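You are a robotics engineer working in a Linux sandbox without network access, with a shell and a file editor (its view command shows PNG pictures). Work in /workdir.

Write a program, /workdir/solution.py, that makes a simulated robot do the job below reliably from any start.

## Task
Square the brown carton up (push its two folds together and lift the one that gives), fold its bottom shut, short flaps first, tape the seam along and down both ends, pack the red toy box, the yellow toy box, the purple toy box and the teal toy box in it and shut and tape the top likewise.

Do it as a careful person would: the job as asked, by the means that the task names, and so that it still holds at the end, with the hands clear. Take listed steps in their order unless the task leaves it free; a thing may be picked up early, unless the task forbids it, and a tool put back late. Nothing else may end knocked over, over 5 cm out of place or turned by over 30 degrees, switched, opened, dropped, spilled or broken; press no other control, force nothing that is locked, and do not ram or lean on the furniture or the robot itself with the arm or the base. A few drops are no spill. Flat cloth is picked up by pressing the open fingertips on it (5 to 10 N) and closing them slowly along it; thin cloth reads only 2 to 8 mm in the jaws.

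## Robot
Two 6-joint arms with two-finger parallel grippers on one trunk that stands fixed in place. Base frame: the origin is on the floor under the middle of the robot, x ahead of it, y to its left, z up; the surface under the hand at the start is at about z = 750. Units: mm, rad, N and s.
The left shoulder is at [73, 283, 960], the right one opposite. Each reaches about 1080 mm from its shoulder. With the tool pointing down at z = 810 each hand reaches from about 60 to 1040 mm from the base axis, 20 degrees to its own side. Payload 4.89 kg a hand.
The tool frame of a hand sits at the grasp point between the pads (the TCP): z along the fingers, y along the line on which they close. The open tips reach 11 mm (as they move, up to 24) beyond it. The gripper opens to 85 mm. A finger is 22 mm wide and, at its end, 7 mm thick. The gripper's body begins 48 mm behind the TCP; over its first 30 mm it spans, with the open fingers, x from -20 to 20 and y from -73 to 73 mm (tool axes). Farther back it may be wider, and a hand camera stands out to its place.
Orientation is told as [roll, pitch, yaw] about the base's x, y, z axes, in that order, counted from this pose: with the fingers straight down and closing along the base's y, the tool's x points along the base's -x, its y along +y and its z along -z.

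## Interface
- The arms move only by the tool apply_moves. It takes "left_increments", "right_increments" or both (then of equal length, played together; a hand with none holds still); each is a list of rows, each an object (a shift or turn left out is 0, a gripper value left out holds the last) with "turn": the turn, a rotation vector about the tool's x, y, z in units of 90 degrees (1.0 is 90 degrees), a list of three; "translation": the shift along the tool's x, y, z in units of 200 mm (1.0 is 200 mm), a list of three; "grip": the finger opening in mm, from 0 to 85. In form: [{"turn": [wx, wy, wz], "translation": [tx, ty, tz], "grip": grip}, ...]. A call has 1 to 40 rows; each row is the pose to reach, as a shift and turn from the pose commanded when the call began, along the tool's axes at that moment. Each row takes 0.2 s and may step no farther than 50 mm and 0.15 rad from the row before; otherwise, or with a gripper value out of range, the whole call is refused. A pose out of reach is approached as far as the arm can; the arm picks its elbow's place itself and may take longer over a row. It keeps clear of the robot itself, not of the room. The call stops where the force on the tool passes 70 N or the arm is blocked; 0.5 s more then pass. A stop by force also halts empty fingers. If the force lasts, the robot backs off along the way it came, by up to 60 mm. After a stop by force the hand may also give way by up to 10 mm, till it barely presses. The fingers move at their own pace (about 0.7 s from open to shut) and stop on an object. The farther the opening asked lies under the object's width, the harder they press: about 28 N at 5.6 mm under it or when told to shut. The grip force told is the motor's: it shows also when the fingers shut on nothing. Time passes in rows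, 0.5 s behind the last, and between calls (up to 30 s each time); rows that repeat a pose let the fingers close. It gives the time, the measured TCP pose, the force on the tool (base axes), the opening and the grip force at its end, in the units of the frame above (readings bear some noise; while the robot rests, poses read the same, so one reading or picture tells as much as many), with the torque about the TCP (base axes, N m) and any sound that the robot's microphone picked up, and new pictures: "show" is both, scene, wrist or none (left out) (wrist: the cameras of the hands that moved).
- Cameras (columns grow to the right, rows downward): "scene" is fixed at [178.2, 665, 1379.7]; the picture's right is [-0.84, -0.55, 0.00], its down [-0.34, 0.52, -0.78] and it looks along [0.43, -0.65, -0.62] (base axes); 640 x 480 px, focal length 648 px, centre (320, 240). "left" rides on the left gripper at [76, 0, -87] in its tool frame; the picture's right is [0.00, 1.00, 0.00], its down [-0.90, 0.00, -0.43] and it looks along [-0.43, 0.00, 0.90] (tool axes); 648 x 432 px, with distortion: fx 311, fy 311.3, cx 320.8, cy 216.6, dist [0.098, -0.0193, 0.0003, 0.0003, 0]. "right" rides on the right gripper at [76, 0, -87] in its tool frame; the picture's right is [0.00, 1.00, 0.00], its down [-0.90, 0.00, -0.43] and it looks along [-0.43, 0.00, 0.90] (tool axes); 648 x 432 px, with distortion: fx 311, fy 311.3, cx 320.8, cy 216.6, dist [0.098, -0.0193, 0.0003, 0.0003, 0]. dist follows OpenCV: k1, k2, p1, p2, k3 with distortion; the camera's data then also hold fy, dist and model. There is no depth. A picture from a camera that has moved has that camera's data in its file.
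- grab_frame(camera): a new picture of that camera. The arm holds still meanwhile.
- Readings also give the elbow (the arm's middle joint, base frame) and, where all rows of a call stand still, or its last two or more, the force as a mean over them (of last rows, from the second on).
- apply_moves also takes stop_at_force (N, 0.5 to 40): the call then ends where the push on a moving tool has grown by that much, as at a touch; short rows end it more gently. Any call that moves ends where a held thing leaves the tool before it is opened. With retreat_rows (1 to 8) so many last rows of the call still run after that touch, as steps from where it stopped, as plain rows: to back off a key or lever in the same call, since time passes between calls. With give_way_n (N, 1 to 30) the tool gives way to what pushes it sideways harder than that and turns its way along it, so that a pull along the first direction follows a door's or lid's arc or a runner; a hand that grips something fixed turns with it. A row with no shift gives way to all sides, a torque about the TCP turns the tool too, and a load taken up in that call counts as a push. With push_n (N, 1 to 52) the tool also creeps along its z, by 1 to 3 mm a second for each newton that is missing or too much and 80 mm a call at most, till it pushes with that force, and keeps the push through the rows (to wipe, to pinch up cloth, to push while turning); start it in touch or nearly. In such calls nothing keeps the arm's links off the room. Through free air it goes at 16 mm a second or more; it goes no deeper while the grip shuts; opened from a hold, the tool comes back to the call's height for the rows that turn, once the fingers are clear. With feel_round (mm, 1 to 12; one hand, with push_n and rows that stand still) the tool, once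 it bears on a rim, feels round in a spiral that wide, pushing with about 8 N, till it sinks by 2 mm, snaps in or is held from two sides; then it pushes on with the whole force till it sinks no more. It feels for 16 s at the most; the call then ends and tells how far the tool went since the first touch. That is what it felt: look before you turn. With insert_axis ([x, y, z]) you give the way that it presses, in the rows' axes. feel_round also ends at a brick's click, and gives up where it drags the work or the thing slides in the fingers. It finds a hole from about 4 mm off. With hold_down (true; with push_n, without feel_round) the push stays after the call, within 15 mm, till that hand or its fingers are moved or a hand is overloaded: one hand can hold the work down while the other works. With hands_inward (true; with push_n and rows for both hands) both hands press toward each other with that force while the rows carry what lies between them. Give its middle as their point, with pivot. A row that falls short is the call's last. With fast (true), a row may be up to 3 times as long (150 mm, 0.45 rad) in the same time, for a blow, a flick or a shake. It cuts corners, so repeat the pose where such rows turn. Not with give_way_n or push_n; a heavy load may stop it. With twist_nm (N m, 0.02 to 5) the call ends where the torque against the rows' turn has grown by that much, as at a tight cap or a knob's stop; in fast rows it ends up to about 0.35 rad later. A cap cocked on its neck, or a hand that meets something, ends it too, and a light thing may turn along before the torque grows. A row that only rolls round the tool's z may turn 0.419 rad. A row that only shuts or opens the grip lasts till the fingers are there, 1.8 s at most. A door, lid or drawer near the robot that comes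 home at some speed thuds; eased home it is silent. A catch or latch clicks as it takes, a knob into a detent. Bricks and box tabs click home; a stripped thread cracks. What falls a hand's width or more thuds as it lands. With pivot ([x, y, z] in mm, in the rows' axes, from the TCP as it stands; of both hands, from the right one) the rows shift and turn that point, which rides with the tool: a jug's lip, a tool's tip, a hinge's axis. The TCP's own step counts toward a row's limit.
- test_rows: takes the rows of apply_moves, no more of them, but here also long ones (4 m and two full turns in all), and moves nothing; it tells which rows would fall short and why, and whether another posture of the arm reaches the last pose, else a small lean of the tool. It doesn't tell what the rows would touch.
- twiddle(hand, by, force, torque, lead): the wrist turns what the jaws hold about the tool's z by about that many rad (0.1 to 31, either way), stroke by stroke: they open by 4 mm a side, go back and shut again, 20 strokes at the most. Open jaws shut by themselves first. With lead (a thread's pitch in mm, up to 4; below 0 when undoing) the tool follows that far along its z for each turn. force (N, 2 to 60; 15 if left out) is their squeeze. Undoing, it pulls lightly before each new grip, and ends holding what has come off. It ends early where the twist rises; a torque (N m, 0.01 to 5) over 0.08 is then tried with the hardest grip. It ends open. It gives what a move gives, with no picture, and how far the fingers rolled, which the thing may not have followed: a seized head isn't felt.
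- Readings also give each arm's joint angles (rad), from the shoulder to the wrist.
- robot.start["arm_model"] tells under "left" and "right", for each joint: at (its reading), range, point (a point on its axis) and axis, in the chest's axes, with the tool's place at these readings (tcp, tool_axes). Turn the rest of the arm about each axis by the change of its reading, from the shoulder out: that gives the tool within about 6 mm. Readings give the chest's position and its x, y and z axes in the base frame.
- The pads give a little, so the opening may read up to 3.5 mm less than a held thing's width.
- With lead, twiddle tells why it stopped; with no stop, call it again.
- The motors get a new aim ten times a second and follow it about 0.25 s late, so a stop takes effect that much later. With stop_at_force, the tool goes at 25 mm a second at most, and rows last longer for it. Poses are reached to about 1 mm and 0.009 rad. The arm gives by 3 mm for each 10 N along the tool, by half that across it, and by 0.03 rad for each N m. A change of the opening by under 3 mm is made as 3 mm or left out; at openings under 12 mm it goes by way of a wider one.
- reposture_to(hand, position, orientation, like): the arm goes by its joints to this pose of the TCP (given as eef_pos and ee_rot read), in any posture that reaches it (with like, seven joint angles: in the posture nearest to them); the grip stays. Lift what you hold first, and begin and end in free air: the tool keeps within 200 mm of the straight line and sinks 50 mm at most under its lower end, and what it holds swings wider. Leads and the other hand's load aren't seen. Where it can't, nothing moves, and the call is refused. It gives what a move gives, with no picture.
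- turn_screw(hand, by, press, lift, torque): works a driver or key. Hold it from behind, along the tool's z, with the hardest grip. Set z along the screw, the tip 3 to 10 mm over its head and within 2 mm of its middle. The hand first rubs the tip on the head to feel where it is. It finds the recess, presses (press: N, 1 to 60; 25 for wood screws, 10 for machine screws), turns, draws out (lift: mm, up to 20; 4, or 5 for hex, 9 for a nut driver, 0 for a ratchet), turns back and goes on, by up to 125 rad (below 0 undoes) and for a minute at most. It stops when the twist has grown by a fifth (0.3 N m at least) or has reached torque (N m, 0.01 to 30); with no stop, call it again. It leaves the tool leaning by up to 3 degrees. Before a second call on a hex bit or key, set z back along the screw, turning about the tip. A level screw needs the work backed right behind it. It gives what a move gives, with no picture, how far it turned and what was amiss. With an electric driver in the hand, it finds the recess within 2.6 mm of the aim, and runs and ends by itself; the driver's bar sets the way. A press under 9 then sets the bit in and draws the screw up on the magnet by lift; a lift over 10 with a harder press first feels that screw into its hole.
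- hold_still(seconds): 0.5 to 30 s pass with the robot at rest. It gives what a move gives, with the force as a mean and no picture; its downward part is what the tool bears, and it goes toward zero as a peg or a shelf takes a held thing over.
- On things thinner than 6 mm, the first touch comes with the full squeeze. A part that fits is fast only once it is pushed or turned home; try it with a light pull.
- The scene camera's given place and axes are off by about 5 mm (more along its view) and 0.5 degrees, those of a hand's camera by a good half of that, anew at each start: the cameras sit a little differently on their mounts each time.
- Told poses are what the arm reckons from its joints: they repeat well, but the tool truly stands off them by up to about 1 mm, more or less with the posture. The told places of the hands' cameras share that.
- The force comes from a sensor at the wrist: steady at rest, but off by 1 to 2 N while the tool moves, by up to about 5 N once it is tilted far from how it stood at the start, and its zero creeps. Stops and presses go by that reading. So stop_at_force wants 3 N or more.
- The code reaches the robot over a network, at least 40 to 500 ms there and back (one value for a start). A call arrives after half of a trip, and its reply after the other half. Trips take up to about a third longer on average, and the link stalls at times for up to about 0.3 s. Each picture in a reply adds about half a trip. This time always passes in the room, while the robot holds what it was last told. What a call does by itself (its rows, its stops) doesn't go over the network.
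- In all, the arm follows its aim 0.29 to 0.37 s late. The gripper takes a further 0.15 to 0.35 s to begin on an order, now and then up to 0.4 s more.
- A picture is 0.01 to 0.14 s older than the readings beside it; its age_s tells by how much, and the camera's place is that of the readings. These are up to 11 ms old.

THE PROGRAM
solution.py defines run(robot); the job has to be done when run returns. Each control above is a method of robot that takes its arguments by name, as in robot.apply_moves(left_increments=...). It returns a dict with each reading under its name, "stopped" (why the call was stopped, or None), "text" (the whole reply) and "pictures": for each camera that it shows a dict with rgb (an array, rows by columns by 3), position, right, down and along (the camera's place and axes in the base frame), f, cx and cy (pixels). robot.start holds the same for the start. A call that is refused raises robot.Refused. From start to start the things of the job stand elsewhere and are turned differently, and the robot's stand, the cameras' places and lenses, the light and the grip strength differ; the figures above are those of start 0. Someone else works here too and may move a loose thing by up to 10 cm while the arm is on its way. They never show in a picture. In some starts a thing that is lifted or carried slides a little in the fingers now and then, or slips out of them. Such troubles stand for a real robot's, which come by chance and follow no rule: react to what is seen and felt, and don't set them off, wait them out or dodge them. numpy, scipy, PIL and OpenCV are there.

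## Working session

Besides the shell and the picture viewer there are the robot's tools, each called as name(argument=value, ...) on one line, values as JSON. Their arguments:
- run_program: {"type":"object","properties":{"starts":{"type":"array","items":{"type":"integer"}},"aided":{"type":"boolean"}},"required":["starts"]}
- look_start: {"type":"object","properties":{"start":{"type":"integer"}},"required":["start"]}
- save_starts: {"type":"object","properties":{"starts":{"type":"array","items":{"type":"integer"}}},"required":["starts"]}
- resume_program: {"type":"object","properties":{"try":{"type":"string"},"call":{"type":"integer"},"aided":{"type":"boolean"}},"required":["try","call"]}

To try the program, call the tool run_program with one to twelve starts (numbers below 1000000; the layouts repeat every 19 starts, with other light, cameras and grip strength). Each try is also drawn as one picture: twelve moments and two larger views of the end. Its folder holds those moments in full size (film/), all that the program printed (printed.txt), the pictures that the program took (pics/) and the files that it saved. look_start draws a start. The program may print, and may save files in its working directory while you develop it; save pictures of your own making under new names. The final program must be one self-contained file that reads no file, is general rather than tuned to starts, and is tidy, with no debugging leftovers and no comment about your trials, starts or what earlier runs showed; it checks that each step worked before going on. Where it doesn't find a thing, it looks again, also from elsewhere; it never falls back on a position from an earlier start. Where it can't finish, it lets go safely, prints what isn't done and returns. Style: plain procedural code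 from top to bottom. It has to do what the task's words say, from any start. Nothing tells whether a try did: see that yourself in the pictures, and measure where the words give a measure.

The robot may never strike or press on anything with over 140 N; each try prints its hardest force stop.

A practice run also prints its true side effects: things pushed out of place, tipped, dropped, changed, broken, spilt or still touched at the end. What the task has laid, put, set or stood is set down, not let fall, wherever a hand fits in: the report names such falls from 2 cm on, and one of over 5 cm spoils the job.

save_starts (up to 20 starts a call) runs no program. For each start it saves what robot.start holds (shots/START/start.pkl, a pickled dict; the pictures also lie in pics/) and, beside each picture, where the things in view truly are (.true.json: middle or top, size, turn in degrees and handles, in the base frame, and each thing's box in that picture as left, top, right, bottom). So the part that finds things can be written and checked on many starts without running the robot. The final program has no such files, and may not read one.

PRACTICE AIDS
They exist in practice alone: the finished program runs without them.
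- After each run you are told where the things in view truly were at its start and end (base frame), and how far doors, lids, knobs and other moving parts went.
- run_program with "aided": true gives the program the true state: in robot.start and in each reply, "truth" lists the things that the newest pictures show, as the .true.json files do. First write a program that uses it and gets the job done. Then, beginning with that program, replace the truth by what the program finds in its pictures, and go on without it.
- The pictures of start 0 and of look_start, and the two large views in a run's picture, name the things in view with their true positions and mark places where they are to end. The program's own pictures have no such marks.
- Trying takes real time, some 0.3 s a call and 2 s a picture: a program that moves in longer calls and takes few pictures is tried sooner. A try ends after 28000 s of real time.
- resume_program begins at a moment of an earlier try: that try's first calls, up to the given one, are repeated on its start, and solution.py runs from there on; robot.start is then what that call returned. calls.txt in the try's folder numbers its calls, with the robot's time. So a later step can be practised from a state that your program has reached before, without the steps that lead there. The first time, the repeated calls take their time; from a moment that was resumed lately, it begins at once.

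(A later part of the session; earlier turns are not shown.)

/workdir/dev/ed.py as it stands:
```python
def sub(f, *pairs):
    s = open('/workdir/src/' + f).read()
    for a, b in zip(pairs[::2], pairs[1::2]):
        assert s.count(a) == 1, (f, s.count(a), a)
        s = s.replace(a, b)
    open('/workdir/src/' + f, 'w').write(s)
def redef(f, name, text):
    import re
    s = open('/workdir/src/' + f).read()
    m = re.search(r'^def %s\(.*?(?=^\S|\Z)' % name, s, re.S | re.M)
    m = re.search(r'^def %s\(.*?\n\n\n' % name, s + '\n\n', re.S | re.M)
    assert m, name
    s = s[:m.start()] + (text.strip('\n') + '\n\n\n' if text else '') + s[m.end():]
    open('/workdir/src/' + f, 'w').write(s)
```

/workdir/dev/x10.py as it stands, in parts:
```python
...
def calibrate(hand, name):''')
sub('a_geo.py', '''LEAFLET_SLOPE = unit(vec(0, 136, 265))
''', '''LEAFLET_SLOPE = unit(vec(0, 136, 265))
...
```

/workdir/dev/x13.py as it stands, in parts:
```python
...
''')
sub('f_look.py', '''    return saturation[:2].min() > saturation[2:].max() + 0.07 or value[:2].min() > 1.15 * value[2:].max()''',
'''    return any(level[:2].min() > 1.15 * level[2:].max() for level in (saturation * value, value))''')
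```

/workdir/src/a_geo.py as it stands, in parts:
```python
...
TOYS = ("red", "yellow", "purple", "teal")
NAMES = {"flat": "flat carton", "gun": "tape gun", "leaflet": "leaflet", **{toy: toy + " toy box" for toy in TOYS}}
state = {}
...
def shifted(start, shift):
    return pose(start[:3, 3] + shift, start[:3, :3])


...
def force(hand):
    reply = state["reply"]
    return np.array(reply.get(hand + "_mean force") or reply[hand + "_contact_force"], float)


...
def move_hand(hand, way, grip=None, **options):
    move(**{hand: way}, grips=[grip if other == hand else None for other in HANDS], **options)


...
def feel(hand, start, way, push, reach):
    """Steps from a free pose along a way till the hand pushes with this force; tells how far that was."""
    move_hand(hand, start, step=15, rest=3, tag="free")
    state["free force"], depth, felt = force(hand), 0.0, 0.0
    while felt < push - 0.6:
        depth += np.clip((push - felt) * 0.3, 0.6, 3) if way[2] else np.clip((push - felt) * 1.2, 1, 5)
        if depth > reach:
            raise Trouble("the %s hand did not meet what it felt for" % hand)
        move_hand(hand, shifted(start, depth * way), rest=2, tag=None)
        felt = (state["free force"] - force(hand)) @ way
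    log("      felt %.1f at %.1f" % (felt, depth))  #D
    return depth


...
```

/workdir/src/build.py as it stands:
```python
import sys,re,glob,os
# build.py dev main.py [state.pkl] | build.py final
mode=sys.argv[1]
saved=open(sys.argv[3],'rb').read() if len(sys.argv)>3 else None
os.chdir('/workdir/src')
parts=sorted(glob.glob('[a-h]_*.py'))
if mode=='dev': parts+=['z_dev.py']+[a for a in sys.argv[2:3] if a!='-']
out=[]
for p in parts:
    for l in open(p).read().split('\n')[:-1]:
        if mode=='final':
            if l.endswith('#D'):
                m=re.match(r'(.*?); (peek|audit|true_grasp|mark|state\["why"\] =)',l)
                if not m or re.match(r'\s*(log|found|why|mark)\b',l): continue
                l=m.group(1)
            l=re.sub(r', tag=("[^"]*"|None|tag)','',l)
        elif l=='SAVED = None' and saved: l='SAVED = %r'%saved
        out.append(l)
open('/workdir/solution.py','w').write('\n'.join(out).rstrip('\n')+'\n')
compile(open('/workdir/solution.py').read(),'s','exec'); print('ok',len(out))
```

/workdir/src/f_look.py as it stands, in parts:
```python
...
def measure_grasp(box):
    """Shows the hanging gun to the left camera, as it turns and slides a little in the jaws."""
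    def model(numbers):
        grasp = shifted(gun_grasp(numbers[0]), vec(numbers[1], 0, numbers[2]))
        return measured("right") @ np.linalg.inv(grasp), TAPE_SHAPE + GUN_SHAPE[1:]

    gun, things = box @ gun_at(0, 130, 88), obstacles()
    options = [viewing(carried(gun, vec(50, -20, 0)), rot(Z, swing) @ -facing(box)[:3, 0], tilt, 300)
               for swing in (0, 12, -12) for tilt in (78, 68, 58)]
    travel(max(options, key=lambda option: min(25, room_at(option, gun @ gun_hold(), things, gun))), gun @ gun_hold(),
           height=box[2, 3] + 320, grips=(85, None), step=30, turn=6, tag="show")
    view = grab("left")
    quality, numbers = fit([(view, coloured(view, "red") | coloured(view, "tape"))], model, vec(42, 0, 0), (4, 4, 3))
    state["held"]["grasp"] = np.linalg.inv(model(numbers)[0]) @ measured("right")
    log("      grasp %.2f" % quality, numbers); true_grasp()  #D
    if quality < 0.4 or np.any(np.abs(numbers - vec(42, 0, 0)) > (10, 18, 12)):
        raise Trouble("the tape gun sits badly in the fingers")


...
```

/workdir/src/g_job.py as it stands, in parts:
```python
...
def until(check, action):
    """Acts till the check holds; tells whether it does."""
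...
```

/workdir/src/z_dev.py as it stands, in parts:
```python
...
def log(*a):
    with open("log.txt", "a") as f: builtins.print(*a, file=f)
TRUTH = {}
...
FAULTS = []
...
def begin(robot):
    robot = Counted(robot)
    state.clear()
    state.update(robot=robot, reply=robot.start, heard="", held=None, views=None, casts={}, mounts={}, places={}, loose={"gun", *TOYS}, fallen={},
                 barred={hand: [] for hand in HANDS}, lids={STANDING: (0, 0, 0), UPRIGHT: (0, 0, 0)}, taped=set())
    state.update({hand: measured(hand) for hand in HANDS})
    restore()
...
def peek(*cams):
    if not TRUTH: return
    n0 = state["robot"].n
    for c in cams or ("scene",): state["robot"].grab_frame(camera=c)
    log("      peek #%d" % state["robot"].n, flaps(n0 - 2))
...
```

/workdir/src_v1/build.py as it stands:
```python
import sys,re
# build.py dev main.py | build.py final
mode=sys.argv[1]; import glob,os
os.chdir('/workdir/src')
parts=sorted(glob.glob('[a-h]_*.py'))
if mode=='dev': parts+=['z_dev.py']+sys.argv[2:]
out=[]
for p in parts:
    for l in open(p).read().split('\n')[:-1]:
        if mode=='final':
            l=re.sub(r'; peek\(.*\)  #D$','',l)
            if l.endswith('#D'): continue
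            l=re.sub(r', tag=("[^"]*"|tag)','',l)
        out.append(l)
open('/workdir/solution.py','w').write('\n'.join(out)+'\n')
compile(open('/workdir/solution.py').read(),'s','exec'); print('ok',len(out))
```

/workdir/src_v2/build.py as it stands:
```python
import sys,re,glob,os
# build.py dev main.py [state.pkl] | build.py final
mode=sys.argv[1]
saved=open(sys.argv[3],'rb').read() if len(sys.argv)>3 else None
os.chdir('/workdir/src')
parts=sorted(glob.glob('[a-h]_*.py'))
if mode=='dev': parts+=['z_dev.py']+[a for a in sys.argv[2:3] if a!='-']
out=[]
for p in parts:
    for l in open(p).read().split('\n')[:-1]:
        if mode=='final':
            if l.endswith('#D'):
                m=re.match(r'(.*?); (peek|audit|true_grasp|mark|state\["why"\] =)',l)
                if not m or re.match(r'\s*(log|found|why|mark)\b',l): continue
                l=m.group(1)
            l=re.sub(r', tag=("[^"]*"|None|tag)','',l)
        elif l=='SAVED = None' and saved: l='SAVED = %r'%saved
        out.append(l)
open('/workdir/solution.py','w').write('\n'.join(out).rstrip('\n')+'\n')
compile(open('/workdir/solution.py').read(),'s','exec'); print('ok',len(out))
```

View /workdir/view/a.png

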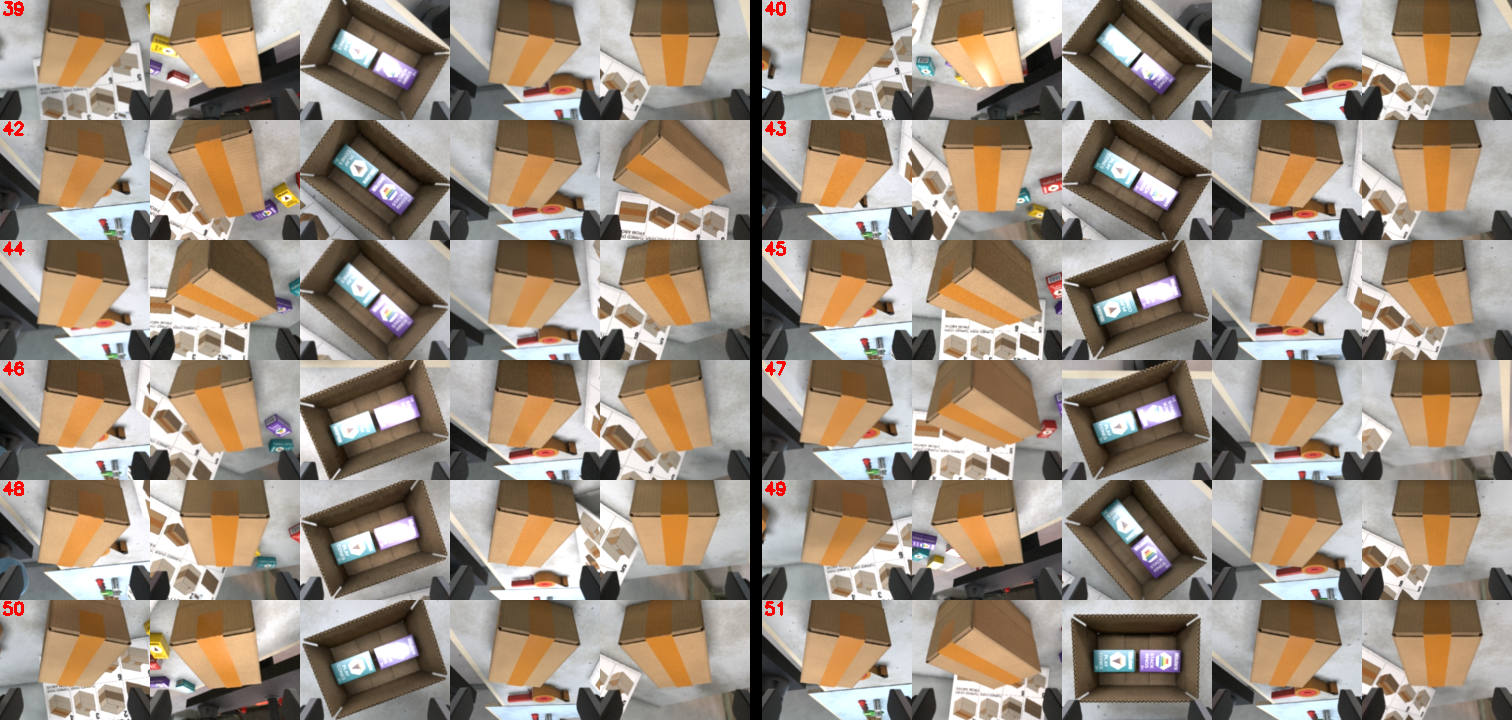

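```bash
cd /workdir/runs; sed -n '/^#649 /,/^#760 /p' 075_start42/log.txt | cut -c1-150 | grep -v "look\|route" | head -90; grep -h "grasp" 075_*/log.txt | awk '{printf "%s %s %s %s %s; ",$2,$3,$4,$5,$6}'
```

```text
#649 t1375  | R 556,-929,831 F1,-1,-0 w55
#650 t1377  | L 320,580,1165 F0,-0,-0 w85
#651 t1381  | L 320,580,1120 F0,-1,0 w85 | R 320,-583,1123 e4/0.6 F0,-1,-1 w55
      carton 1 0.69/315 0.90/491 0.77/398 0.89/470 0.90/475
      lid 86 [37.5 40.4]
      tape 00011000000001000
      carton 0 0.92/498
      here 21
      best 26 [ 442.4 -234.   803. ] -121
      found gun 0.95 548,-833,83 
#667 t1426 over gun | R 556,-904,868 e1/0.8 F2,-1,1 w55
      found gun 0.59 546,-836,82 
#670 t1432 down | R 558,-906,790 e13/5.7 F3,4,26 w55
#671 t1434 shut | R 556,-903,786 e9/1.4 F2,3,24 w22
#672 t1437 lift | R 557,-901,847 F2,-1,-4 w22
#674 t1446 show | L 551,-58,1158 F-3,-2,2 w85 | R 453,-214,1204 e9/1.0 F-1,-1,-4 w22
      grasp 0.72 [35.8 -4.  10.1]
#676 t1450 left waits | L 239,-192,942 e3/0.2 F-1,-2,1 w85
#677 t1454 beside | R 541,-91,1016 e10/0.8 F-0,-1,-3 w22
#678 t1456 left over | L 409,-296,937 e3/0.1 F-2,-2,1 w85
#679 t1460 straddle | L 411,-296,869 e10/0.7 F-1,-2,16 w87
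#680 t1462 free | R 535,-102,1014 e10/0.7 F-1,-1,-4 w22
      felt 4.0 at 21.5
      [-123, -52, 88] d 7.5 F [-3.4  0.3 -0.2] w22.1
#687 t1472 None | R 524,-121,1040 e9/2.4 F2,2,-4 w22 TXT heard: rip
      [-123, -38, 88] d 9.4 F [-4.4  0.5 -0.3] w22.1
#688 t1473 None | R 523,-122,1054 e9/2.6 F2,3,-4 w22 TXT heard: rip
      [-123, -24, 88] d 10.3 F [-4.9  0.2 -0.5] w22.1
      [-123, -10, 88] d 10.7 F [-4.8  0.3 -0. ] w22.1
#690 t1476 corner | R 524,-120,1104 e9/0.7 F-1,-1,-4 w22 TXT heard: rip
#691 t1478 free | R 515,-134,1104 e9/0.7 F-1,-1,-4 w22
      felt 9.7 at 23.2
#702 t1492 left off | L 400,-290,891 F-1,-2,1 w85 STOP row 3 (left hand): the held thing left the tool; [sync]
#703 t1496 left off | L 298,-149,901 F-2,-2,1 w85
#704 t1498 None | R 498,-161,1083 e11/1.6 F0,2,33 w22 TXT heard: rip
      [-80.0, 14.0, 83.0] d 0.0 F [-3.2 -0.5 36.2] w22.1
      [-60.0, 14.0, 79.0] d -4.0 F [-2.4  0.2 23.4] w22.1
#706 t1503 None | R 460,-224,1081 F0,-0,6 w22 TXT heard: rip
      [-40.0, 14.0, 74.0] d -8.0 F [-1.2  0.4  9.4] w22.1
#707 t1505 None | R 441,-254,1078 F0,-1,2 w22 TXT heard: rip
      [-20.0, 14.0, 70.0] d -8.4 F [-0.7  0.6  5.8] w22.1
#708 t1507 None | R 421,-285,1073 e1/1.0 F0,-1,4 w22 TXT heard: rip
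      [0.0, 14.0, 65.0] d -7.1 F [-0.7  0.7  7.2] w22.1
#709 t1509 None | R 403,-316,1068 F0,-1,2 w22 TXT heard: rip
      [20.0, 14.0, 60.0] d -6.5 F [-0.7  0.9  6.1] w22.1
#710 t1511 None | R 385,-346,1061 F0,-1,2 w22 TXT heard: rip
      [40.0, 14.0, 56.0] d -6.0 F [-0.4  1.   5.3] w22.1
#711 t1513 None | R 367,-375,1052 F0,-2,3 w22 TXT heard: rip
      [60.0, 14.0, 51.0] d -5.2 F [-0.3  1.1  6.6] w22.1
#712 t1515 None | R 349,-404,1043 F0,-2,1 w22 TXT heard: rip
      [80.0, 14.0, 47.0] d -5.0 F [0.  1.3 4.8] w22.1
#713 t1517 None | R 332,-432,1032 F1,-2,1 w22 TXT heard: rip
      [100.0, 14.0, 42.0] d -3.9 F [-0.5  1.7  5.1] w22.1
#714 t1520 left on | L 426,-227,896 F-2,-2,1 w85
#715 t1522 straddle | L 426,-227,869 e9/0.5 F-3,-0,19 w86
#716 t1527 corner | R 289,-503,980 F1,-3,-3 w22 TXT heard: rip
#717 t1528 free | R 286,-507,953 e6/2.7 F-8,-17,12 w23
      felt 5.6 at 5.0
      [123, -24, 22] d -8.0 F [6.8 0.7 2.3] w24.8
      [123, -35, 22] d -9.3 F [6.2 0.7 1.2] w27.1
      [123, -46, 22] d -10.0 F [7.3 0.4 0. ] w29.7
      [123, -56, 22] d -11.7 F [ 6.6  0.2 -0.6] w31.5
      [123, -56, 28] d -12.9 F [-13.1  -0.9  -5.5] w33.1
TROUBLE the roller lost touch with the carton
#724 t1539  | R 314,-532,936 e0/1.1 F1,-2,-4 w24
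#725 t1540  | L 426,-203,897 F-2,-2,1 w85 STOP row 3 (left hand): the held thing left the tool; [sync]
#726 t1541  | L 426,-203,898 F-1,-2,1 w85
#728 t1548 other away | L 319,580,1120 F0,-0,0 w85
#729 t1553 over place | R 412,-539,1085 F1,-1,-5 w22 TXT heard: snap
#730 t1556 over place | R 412,-539,927 F1,-1,-4 w22
#731 t1561 lower | R 382,-544,814 e1/1.3 F2,-2,-0 w22
#732 t1563 free | R 380,-545,813 e1/1.2 F2,-1,-1 w22
      felt 7.4 at 19.0
#744 t1580 open | R 380,-545,796 e3/0.6 F1,-1,-1 w47
#745 t1582 up | R 380,-544,913 F1,-1,-1 w47
#746 t1584  | L 320,580,1120 F-0,-0,0 w85 | R 320,-579,1120 F-0,-1,-0 w46
      carton 4 0.72/378 0.93/533 0.82/471 0.95/543 0.97/555
      lid 90 [92.8 92.8]
      tape 11111111111111000
      carton 0 0.97/557
      here 19
      best 24 [ 448.3 -222.9  803. ] -122
      found gun 0.93 447,-516,10 
#760 t1628 over gun | R 388,-544,874 F2,-2,-1 w55
0.68 [39.5 0.4 1.1] ; 0.66 [37.9 -0.1 -0.8] ; 0.67 [39.8 1.1 0.2] ; 0.72 [40.1 2.5 -1.1] ; 0.74 [42.2 1.2 3.2] ; 0.72 [35.8 -4. 10.1] ; 0.74 [46.5 3.1 6.4] ; 0.76 [43.1 -1.3 1.5] ; 0.72 [39.5 -1.5 -0.4] ; 0.72 [35.4 -1.4 1. ]; 0.71 [35.7 -1.9 0.6] ; 0.73 [40.4 -2.6 3.1] ; 0.72 [38.1 -1.3 1.4] ; 0.71 [42.4 -1.1 1.9] ; 0.73 [40.9 -3.3 0.1] ; 0.73 [39.3 -1.9 2.2] ; 0.72 [39. -3.3 3. ]; 0.70 [41. -1.3 0.2] ; 0.71 [40.5 -0.9 -0.6] ; 0.63 [41.3 -5.6 0.3] ; 0.70 [40.5 -5. 1.6] ; 0.63 [39.8 -1.4 0.9] ; 0.72 [40. -0.4 -0.5] ; 0.74 [41.9 -0.1 2.2] ; 0.73 [43.2 -1.7 3.8] ; 
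```

```bash
cd /workdir/dev; cat > x15.py <<'E'
from ed import *
sub('a_geo.py', '''    """Steps from a free pose along a way till the hand pushes with this force; tells how far that was."""
    move_hand(hand, start, step=15, rest=3, tag="free")
    state["free force"], depth, felt = force(hand), 0.0, 0.0
''', '''    """Steps along a way, from where the hand is free, till it pushes with this force; tells how far from the start that was."""
    for depth in (0, -8, -16, -24):
        move_hand(hand, shifted(start, depth * way), step=15, rest=3, tag="free")
        if -force(hand) @ way < 7:
            break
    state["free force"], felt = force(hand), 0.0
''')
sub('f_look.py', '> (10, 18, 12))', '> (10, 14, 8))')
E
python3 x15.py; cd ../src; grep "====" ../runs/075_start46/log.txt | sed -n '7,11p'; grep -h " free |" ../runs/07[45]*/log.txt | grep -v "| L.*| R" | grep -o "F[-0-9,]*" | tr -d F | awk -F, '{h=int(sqrt($1*$1+$2*$2)); H[h]++; Z[$3]++} END {for(k in H) printf "h%s:%d ",k,H[k]; print ""; for(k in Z) printf "z%s:%d ",k,Z[k]}'
cat > t5.py <<'E'
def run(robot):
    begin(robot)
    FAULTS.extend(PLAN)
    for toy in TOYS:
        log("RESULT", toy, until(partial(is_packed, toy), partial(pack, toy)))
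    peek("scene", "left")
    for toy in TOYS: log(TRUTH[NAMES[toy]])
PLAN = [("red", "to carton", 0.35), ("red", "to carton", 0.7), ("yellow", "to carton", 0.5), ("yellow", "to carton", 0.9), ("purple", "to carton", 0.6), ("purple", "over carton", 0.2), ("teal", "to carton", 0.45), ("teal", "over carton", 0.35)]
E
```

```text
==== #282 t641 cpu37 turn the carton over
==== #316 t716 cpu39 pack the red toy box
==== #352 t791 cpu40 pack the yellow toy box
==== #391 t869 cpu42 pack the purple toy box
==== #429 t942 cpu43 pack the teal toy box
h0:51 h1:148 h2:55 h3:17 h4:6 h5:3 h18:1 
z-0:37 z0:33 z-9:1 z-6:10 z-4:37 z-8:1 z-1:52 z12:1 z-3:22 z-7:5 z-2:22 z-10:1 z-5:18 z2:13 z1:28 
```

```bash
cd /workdir/src; python3 build.py dev t5.py ../runs/075_start46/state_282.pkl
```

```text
ok 1798
```

resume_program(try="075_start46", call=282, aided=true)

```text
start 46: the program ran to its end; ended at 1287 s after 468 calls; force stops 0; side effects: toy box yellow was dropped, not set down; toy box red was dropped, not set down; yellow toy box was let fall 25 cm into its place; picture: runs/076_start46/film.png
truly, at the start (base frame, mm): red toy box middle [555.0, 46.0, 770.0], turned 6.0 degrees; brown carton inside top [342.0, -110.0, 828.0], turned -90.0 degrees; purple toy box middle [438.0, 100.0, 770.0], turned 4.0 degrees; teal toy box middle [506.0, 238.0, 770.0], turned -137.0 degrees; leaflet middle [721.0, -185.0, 883.0], turned -90.0 degrees; brown carton back top flap middle [476.0, -260.0, 761.0], turned to 0.0 degrees (shut 90.0, open 0.0); brown carton right top flap middle [472.0, -295.0, 754.0], turned to -0.0 degrees (shut 90.0, open 0.0); brown carton front top flap middle [476.0, -110.0, 752.0], turned to 0.0 degrees (shut 90.0, open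 0.0); brown carton left top flap middle [472.0, -75.0, 758.0], turned to 0.0 degrees (shut 90.0, open 0.0); brown carton back wall middle [387.0, -260.0, 761.0], turned to 178.0 degrees (shut 90.0, open 0.0); brown carton right wall middle [387.0, -295.0, 754.0], turned to 2.0 degrees (shut 90.0, open 0.0); brown carton left wall middle [387.0, -75.0, 758.0], turned to 2.0 degrees (shut 90.0, open 0.0); brown carton back bottom flap middle [298.0, -260.0, 761.0], turned to 0.0 degrees (shut 90.0, open 0.0); brown carton right bottom flap middle [302.0, -295.0, 754.0], turned to -0.0 degrees (shut 90.0, open 0.0); red tape gun middle [416.0, -521.0, 779.0], turned 10.0 degrees; brown carton front bottom flap middle [298.0, -110.0, 752.0], turned to 0.0 degrees (shut 90.0, open 0.0)
truly, at the end (base frame, mm): brown carton middle [446.0, -313.0, 802.0], turned -107.0 degrees; red toy box middle [389.0, -240.0, 777.0], turned -17.0 degrees; brown carton inside top [372.0, -290.0, 758.0], turned -107.0 degrees; yellow toy box middle [234.0, -287.0, 770.0], turned -82.0 degrees; purple toy box middle [441.0, 97.0, 770.0], turned -3.0 degrees; teal toy box middle [506.0, 238.0, 770.0], turned -137.0 degrees; brown carton back top flap middle [300.0, -270.0, 892.0], turned to 1.5 degrees (shut 90.0, open 0.0); brown carton left top flap middle [405.0, -184.0, 888.0], turned to 0.0 degrees (shut 90.0, open 0.0); brown carton right top flap middle [340.0, -398.0, 888.0], turned to -0.0 degrees (shut 90.0, open 0.0); brown carton front top flap middle [445.0, -312.0, 891.0], turned to 1.4 degrees (shut 90.0, open 0.0); brown carton back wall middle [298.0, -270.0, 803.0], turned to 90.6 degrees (shut 90.0, open 0.0); brown carton left wall middle [404.0, -184.0, 803.0], turned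 to 89.4 degrees (shut 90.0, open 0.0); brown carton right wall middle [340.0, -398.0, 803.0], turned to 89.4 degrees (shut 90.0, open 0.0); brown carton back bottom flap middle [335.0, -281.0, 752.0], turned to 89.8 degrees (shut 90.0, open 0.0); brown carton left bottom flap middle [394.0, -221.0, 756.0], turned to 89.7 degrees (shut 90.0, open 0.0); brown carton right bottom flap middle [350.0, -362.0, 756.0], turned to 89.7 degrees (shut 90.0, open 0.0)
truly, parts that move: brown carton back top flap turns from 90 (shut) to 0 (open) degrees: 0 at the start, -0.1 to 1.5 on the way, 1.5 at the end; brown carton right top flap turns from 90 (shut) to 0 (open) degrees: -0 at the start, -0 to -0 on the way, -0 at the end; brown carton front top flap turns from 90 (shut) to 0 (open) degrees: 0 at the start, 0 to 1.6 on the way, 1.4 at the end; brown carton left top flap turns from 90 (shut) to 0 (open) degrees: 0 at the start, 0 to 0 on the way, 0 at the end; brown carton back wall turns from 90 (shut) to 0 (open) degrees: 178 at the start, 45 to 178 on the way, 90.6 at the end; brown carton right wall turns from 90 (shut) to 0 (open) degrees: 2 at the start, 2 to 135 on the way, 89.4 at the end; brown carton left wall turns from 90 (shut) to 0 (open) degrees: 2 at the start, 2 to 135 on the way, 89.4 at the end; brown carton back bottom flap turns from 90 (shut) to 0 (open) degrees: 0 at the start, 0 to 90.3 on the way, 89.8 at the end
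t arm does not reach its way
Trouble: the left arm does not reach its way
Trouble: the right arm does not reach its way
Trouble: the left arm does not reach its way
Trouble: the left arm does not reach its way
Trouble: the left arm does not reach its way
Trouble: the left arm does not reach its way
Trouble: the right arm does not reach its way
Trouble: the left arm does not reach its way
Trouble: the left arm does not reach its way
Trouble: an arm met something
Trouble: the left arm does not reach its way
Trouble: the right arm does not reach its way
Trouble: the left arm does not reach its way
Trouble: the left arm does not reach its way
Trouble: the left arm does not reach its way
Trouble: the left arm does not reach its way
Trouble: the right arm does not reach its way
Trouble: the left arm does not reach its way
Trouble: the left arm does not reach its way
Trouble: the left arm does not reach its way
Trouble: the left arm does not reach its way
Trouble: the right arm does not reach its way
Trouble: the left arm does not reach its way
Trouble: the left arm does not reach its way
Trouble: the left arm does not reach its way
Trouble: the left arm does not reach its way
Trouble: the right arm does not reach its way
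Trouble: the left arm does not reach its way
Trouble: the left arm does not reach its way
Trouble: the left arm does not reach its way
Trouble: the left arm does not reach its way
Trouble: the right arm does not reach its way
Trouble: the left arm does not reach its way
Trouble: the left arm does not reach its way
Trouble: the left arm does not reach its way
Trouble: the left arm does not reach its way
Trouble: the right arm does not reach its way
Trouble: the left arm does not reach its way
Trouble: the left arm does not reach its way
Trouble: the left arm does not reach its way
Trouble: the left arm does not reach its way
Trouble: the right arm does not reach its way
Trouble: the left arm does not reach its way
Trouble: the left arm does not reach its way
Trouble: the left arm does not reach its way
Trouble: the left arm does not reach its way
Trouble: the right arm does not reach its way
Trouble: the left arm does not reach its way
Trouble: the left arm does not reach its way
Trouble: the left arm does not reach its way
Trouble: the left arm does not reach its way
Trouble: the right arm does not reach its way
Trouble: the left arm does not reach its way
Trouble: the left arm does not reach its way
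Trouble: the left arm does not reach its way
```

```bash
cd /workdir/runs; sed 's/out of reach, approached as far as the arm can//; s/; the commanded pose now lies.*//' 076_start46/log.txt | grep -v "audit\|peek\|look at carton\|lookout\|carton 0\| shut \| down \| lift " | cut -c1-190 | head -84
```

```text
      here 24
      found red 0.95 558,47,6 err 2.6,1.2,-0.3
#292 t662 over toy | L 557,67,851 F-0,-0,-0 w72
      found red 0.95 556,47,6 err 1.0,0.9,0.0
INJECTED at [552.8, 61.1, 1031.3]
#299 t676 to carton | L 553,61,1031 F1,0,-1 w45 STOP row 7: the held thing left the tool; [sync]
TROUBLE the red toy box slipped out of the fingers
#303 t678  | R 320,-580,1164 F1,0,0 w85
#304 t679  | L 552,61,1076 F-0,0,-1 w45
#305 t684  | L 319,580,1118 e2/0.3 F-0,-0,-0 w45 | R 320,-580,1120 F1,-1,1 w85
      inside 0
      found red 0.96 568,118,171 err 2.9,2.2,-0.3
      found red 0.94 568,117,171 err 2.7,0.6,-0.1
      here 24
      found red 0.95 567,116,171 err 2.4,0.3,0.0
#322 t715 over toy | L 564,96,850 F0,0,-0 w72
      found red 0.94 566,117,171 err 0.6,0.7,0.4
INJECTED at [526.6, 2.8, 1030.3]
#329 t730 to carton | L 527,3,1030 F1,0,-0 w45 STOP row 10: the held thing left the tool; [sync]
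TROUBLE the red toy box slipped out of the fingers
#333 t732  | R 320,-580,1165 F1,-0,1 w85
#334 t733  | L 526,3,1075 F-0,-0,-1 w45
#335 t737  | L 320,581,1118 F-0,-1,-0 w45 | R 320,-580,1120 F0,0,1 w85
      inside 0
      found red 0.93 540,-8,168 err 3.9,0.3,-0.5
      found red 0.95 539,-8,168 err 3.1,0.1,-0.7
      here 24
      found red 0.95 539,-8,168 err 2.9,0.2,-0.5
#352 t768 over toy | L 535,-27,850 F0,-0,0 w72
      found red 0.94 537,-8,168 err 1.1,0.3,-0.6
#358 t780 to carton | L 487,-90,1026 F0,-0,-1 w51
#359 t782 over carton | L 361,-137,1026 F-0,-0,-1 w51
#364 t791 in | L 359,-133,859 F0,-1,-1 w51
#365 t792 free | L 359,-133,858 F-0,-1,-1 w51
      felt 10.0 at 74.7
#396 t835 open | L 359,-133,788 e4/0.4 F-1,-0,-0 w62
#397 t838 out | L 359,-133,981 F-0,-1,-0 w62
      inside 2371
RESULT red True
      here 24
      found yellow 0.97 301,250,137 err 1.2,1.1,0.1
#410 t866 over toy | L 315,265,849 F-1,-0,-1 w72
      found yellow 0.96 300,250,137 err 0.5,0.6,0.0
INJECTED at [378.2, 129.7, 1029.0]
#417 t880 to carton | L 378,130,1029 F-0,0,-1 w45 STOP row 10: the held thing left the tool; [sync]
TROUBLE the yellow toy box slipped out of the fingers
#421 t882  | R 319,-580,1166 F1,-0,1 w85
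#422 t883  | L 379,130,1074 F0,-0,-1 w45
#423 t888  | L 322,580,1119 e3/0.5 F0,-0,-0 w45 | R 320,-580,1120 F-0,-0,1 w85
      inside 0
      found yellow 0.94 391,147,169 err 4.2,0.9,0.3
      found yellow 0.94 391,147,169 err 3.6,1.2,0.3
      here 20
      best 25 [ 370.7 -163.2  803. ] -70
      found yellow 0.95 391,147,169 err 3.8,0.6,0.0
#441 t922 over toy | L 394,165,850 F-0,-1,0 w72
      found yellow 0.94 388,147,169 err 0.9,1.2,-0.4
TROUBLE an arm met something
#448 t929  | R 320,-579,1165 F1,-1,0 w85
#449 t931  | L 396,165,842 F0,-0,-1 w72
#451 t937  | L 321,579,1121 F-0,-1,-1 w72 | R 320,-580,1121 F0,-1,1 w85
      here 20
      best 25 [ 370.9 -163.6  803. ] -70
      found yellow 0.95 391,146,170 err 3.3,1.2,0.6
#462 t961 over toy | L 395,166,850 F-1,-0,-1 w72
      found yellow 0.95 391,146,172 err 3.0,0.9,3.3
INJECTED at [497.8, -118.0, 1029.7]
#469 t977 to carton | L 498,-118,1030 F-0,-0,-1 w45 STOP row 17: the held thing left the tool; [sync]
TROUBLE the yellow toy box slipped out of the fingers
#473 t979  | R 320,-579,1165 F0,-0,0 w85
#474 t980  | L 498,-118,1074 F-1,0,-1 w45
#476 t986  | L 322,581,1120 e2/0.2 F-0,-0,-1 w45 | R 320,-580,1120 F1,-1,1 w85
      inside 0
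      found yellow 0.97 474,-79,35 err 1.8,1.3,0.8
      found yellow 0.96 474,-79,34 err 1.8,1.2,-0.3
      here 0
      best 21 [ 367.6 -288.6  803. ] -110
#492 t1016 beside | L 318,-1,862 F-1,-1,-3 w0 | R 434,-321,862 F0,-1,1 w0
#496 t1020 near | L 328,-28,812 F-2,-2,-2 w0 | R 424,-294,812 F1,-1,0 w0
#497 t1022 squeeze | L 331,-35,812 e3/0.3 F-4,6,-2 w0 | R 422,-288,812 e3/0.6 F2,-9,0 w0
#498 t1026 turn | L 419,-165,822 e3/0.5 F1,6,-2 w0 | R 327,-417,822 e3/0.5 F-2,-8,1 w0
#500 t1029 loose | L 422,-159,813 F-1,-2,-2 w0 | R 324,-423,812 F1,-2,2 w0
#501 t1030 free | L 432,-130,863 F-1,-1,-2 w0 | R 314,-451,862 F1,-1,1 w0
      found yellow 0.97 474,-79,34 err 2.2,1.4,-0.2
```

View /workdir/runs/076_start46/film.png

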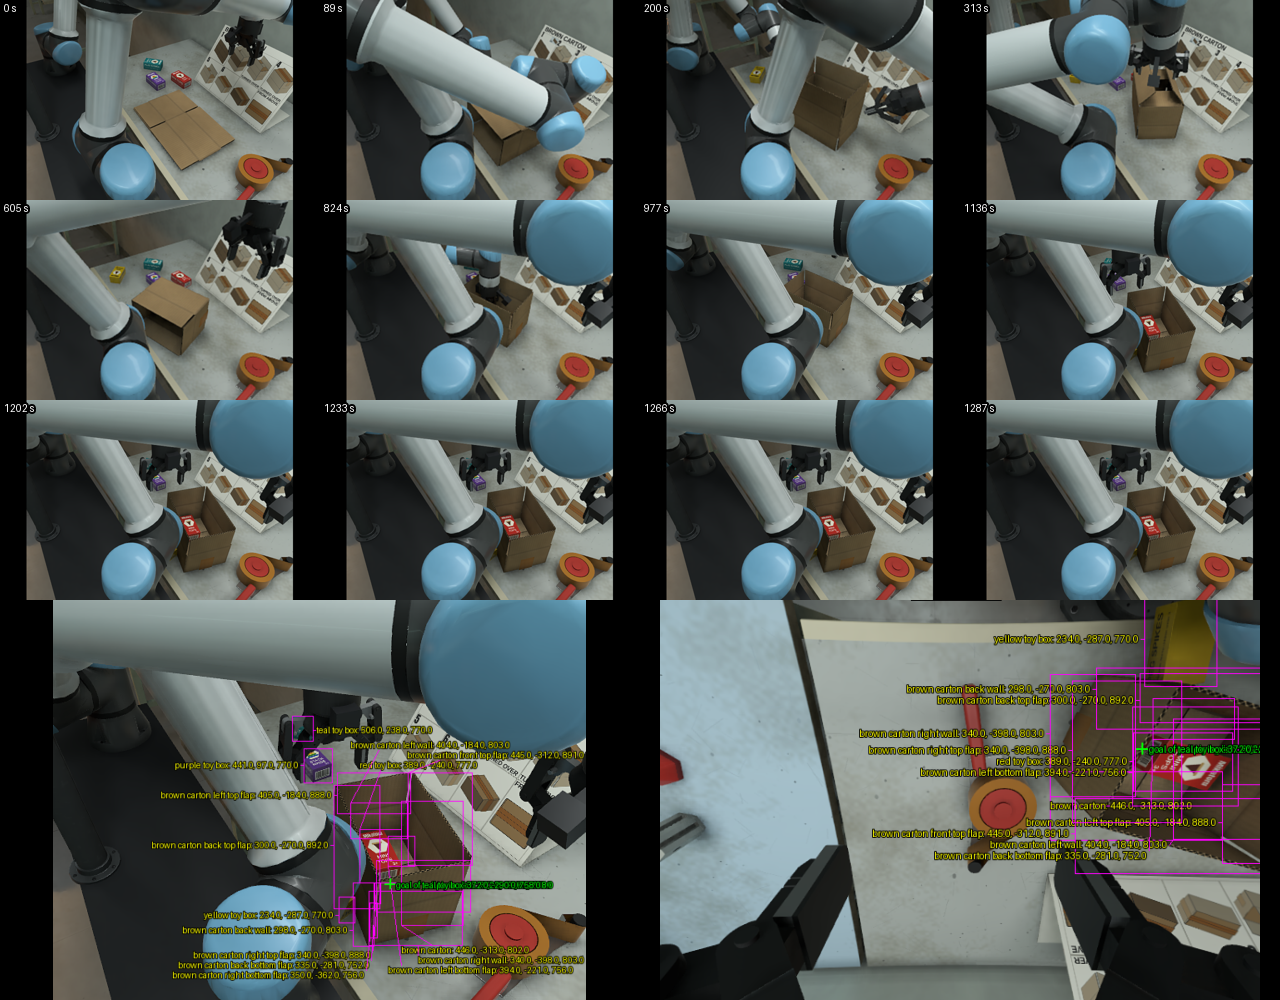

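```bash
cd /workdir/runs; sed 's/out of reach, approached as far as the arm can//; s/; the commanded pose now lies.*//' 076_start46/log.txt | grep -v "audit\|peek\|look at carton\|lookout\|carton 0\| shut \| lift " | cut -c1-200 | sed -n '/^#501/,$p' | head -42; grep -B3 -A1 "TROUBLE an arm" 076_start46/log.txt | head -8 | cut -c1-160; ls 076_start46/pics | grep png | sed -n '1,400p' | tr '\n' ' ' | cut -c1-60
```

```text
#501 t1030 free | L 432,-130,863 F-1,-1,-2 w0 | R 314,-451,862 F1,-1,1 w0
#506 t1042 look down | L 454,-79,1069 F-0,0,-0 w85 | R 321,-580,1120 F0,-0,0 w85
      found yellow 0.97 474,-79,34 err 2.2,1.4,-0.2
#508 t1046 over toy | L 464,-61,850 F-1,-0,-0 w72
      found yellow 0.96 473,-80,34 err 1.4,-0.1,-0.3
#511 t1052 down | L 464,-61,780 F-0,-0,-0 w72
      route 1 room -22 of -24 to carton
#514 t1060 to carton | L 483,-338,1027 F0,0,-1 w51 TXT left hand : row 16 (row 16: joint 3 at its end (1 is at the shoulder); short by 19.0 mm and 0.0 rad)
TROUBLE the left arm does not reach its way
#518 t1062  | R 321,-580,1165 F0,-1,1 w85
#519 t1063  | L 482,-336,1034 F-0,0,-2 w51 TXT left hand : row 1 (row 1: joint 3 at its end (1 is at the shoulder); short by 8.0 mm and 0.0 rad)
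#520 t1064  | L 482,-336,1038 F-1,0,-2 w51 TXT left hand : row 1 (row 1: joint 3 at its end (1 is at the shoulder); short by 8.0 mm and 0.0 rad)
#521 t1064  | L 482,-336,1041 F-0,-0,-2 w51 TXT left hand : row 1 (row 1: joint 3 at its end (1 is at the shoulder); short by 7.0 mm and 0.0 rad)
#522 t1065  | L 481,-335,1044 F0,0,-2 w51 TXT left hand : row 1 (row 1: joint 3 at its end (1 is at the shoulder); short by 6.0 mm and 0.0 rad)
#523 t1066  | L 481,-335,1046 F-0,0,-2 w51 TXT left hand : row 1 (row 1: joint 3 at its end (1 is at the shoulder); short by 12.0 mm and 0.017 rad)
TROUBLE in back off the left arm does not reach its way
      route 1 room -37 of -39 other away
#524 t1068 other away | R 320,-580,1120 F0,-1,1 w85
      route 1 room -19 of -39 over place
#525 t1073 over place | L 463,-61,1019 F-0,-0,-1 w40 STOP row 22 (left hand): the held thing left the tool; [sync] TXT heard: thud
TROUBLE in back off the yellow toy box slipped out of the fingers
#527 t1079  | L 320,580,1120 F-1,-0,-1 w45 | R 320,-580,1120 F0,-1,0 w85
#529 t1086 look down | L 404,-262,1095 F-0,-0,-1 w85 | R 320,-580,1120 F0,-1,0 w85
      inside 0
#531 t1089 look down | L 443,-61,1070 F-0,-0,-1 w85 | R 320,-580,1120 F0,-1,0 w85
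      found yellow 0.97 474,-75,33 err 1.9,1.1,-0.5
#533 t1091 look down | L 453,-75,1069 F0,0,-0 w85 | R 320,-580,1120 F-0,-1,0 w85
      found yellow 0.97 474,-75,33 err 1.7,1.4,-0.5
      here 34
#542 t1105 look down | L 454,-75,1070 F-1,0,-1 w85 | R 320,-580,1120 F0,-1,1 w85
      found yellow 0.96 474,-75,32 err 1.9,1.4,-0.5
#544 t1110 over toy | L 463,-58,850 F-1,0,-0 w72
      found yellow 0.96 473,-77,32 err 1.1,-0.6,-0.6
#547 t1115 down | L 463,-58,780 F-0,0,-0 w72
      route 1 room -22 of -24 to carton
#550 t1122 to carton | L 273,-240,1031 F17,17,2 w50 TXT left hand : row 13 (row 13: the arm would meet the other arm; short by 5.0 mm and 0.017 rad) / the right upper arm leant on something, up to 21 
#551 t1123 to carton | L 273,-240,1031 F17,16,2 w50 TXT left hand : row 1 (row 1: the arm would meet the other arm; short by 25.0 mm and 0.07 rad) / the right upper arm leant on something, up to 22 N
TROUBLE the left arm does not reach its way
#555 t1125  | R 320,-580,1165 F0,-1,0 w85 TXT the right upper arm leant on something, up to 22 N
#556 t1126  | L 273,-241,1031 F18,15,2 w50 TXT left hand : row 1 (row 1: the arm would meet the other arm; short by 15.0 mm and 0.0 rad) / the right upper arm leant on something, up to 21 N
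#557 t1127  | L 273,-241,1031 F18,14,2 w50 TXT left hand : row 1 (row 1: the arm would meet the other arm; short by 15.0 mm and 0.0 rad) / the right upper arm leant on something, up to 21 N
#558 t1128  | L 273,-241,1031 F18,14,2 w50 TXT left hand : row 1 (row 1: the arm would meet the other arm; short by 15.0 mm and 0.0 rad) / the right upper arm leant on something, up to 21 N
#441 t922 over toy | L 394,165,850 F-0,-1,0 w72
      found yellow 0.94 388,147,169 err 0.9,1.2,-0.4
#444 t928 down | L 398,164,796 F-0,-0,-1 w72 STOP row 6 (left hand): touch; the commanded pose now lies on the row's line, as far along as the tool got
TROUBLE an arm met something
      peek #447 bB=89 fB=89 lB=89 rB=89 bW=90 lW=89 rW=89
328_right.png 330_scene.png 331_left.png 332_right.png 334_l
```

```bash
cd /workdir; ls; ls src dev src/dev 2>/dev/null; wc -l src/*.py
```

```text
__pycache__
dev
pics
runs
shots
solution.py
src
src_v1
src_v2
start0
tab.py
view
dev:
base.py
c1.py
c2.py
dry.py
e1.py
e10.py
e11.py
e12.py
e13.py
e14.py
e15.py
e16.py
e17.py
e18.py
e19.py
e2.py
e20.py
e21.py
e3.py
e4.py
e5.py
e6.py
e7.py
e8.py
e9.py
ed.py
fg.py
flap.py
flip.py
fm.py
g2.py
g3.py
gun.py
last.sh
lay.py
layouts.pkl
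lf.py
lf2.py
lid.py
lint.py
m1.py
mk.sh
model.py
mont.py
p1.py
p10.py
p11.py
p12.py
p13.py
p14.py
p2.py
p3.py
p4.py
p5.py
p6.py
p7.py
p8.py
p9.py
pic.py
probe_rows.pkl
q1.py
q2.py
q3.py
q4.py
q5.py
q6.py
q7.py
q8.py
sq.py
sum.sh
t.py
tp.py
tq.py
tv.py
v1.py
v2.py
vis.py
x1.py
x10.py
x11.py
x12.py
x13.py
x14.py
x15.py
x2.py
x3.py
x4.py
x5.py
x6.py
x7.py
x8.py
x9.py

src:
a_geo.py
b_see.py
build.py
c_arm.py
d_act.py
e_plan.py
f_look.py
g_job.py
t2.py
t3.py
t4.py
t5.py
z_dev.py
  310 src/a_geo.py
  262 src/b_see.py
   20 src/build.py
   83 src/c_arm.py
  460 src/d_act.py
  154 src/e_plan.py
  174 src/f_look.py
  244 src/g_job.py
   14 src/t2.py
   19 src/t3.py
    6 src/t4.py
    8 src/t5.py
  103 src/z_dev.py
 1857 total
```

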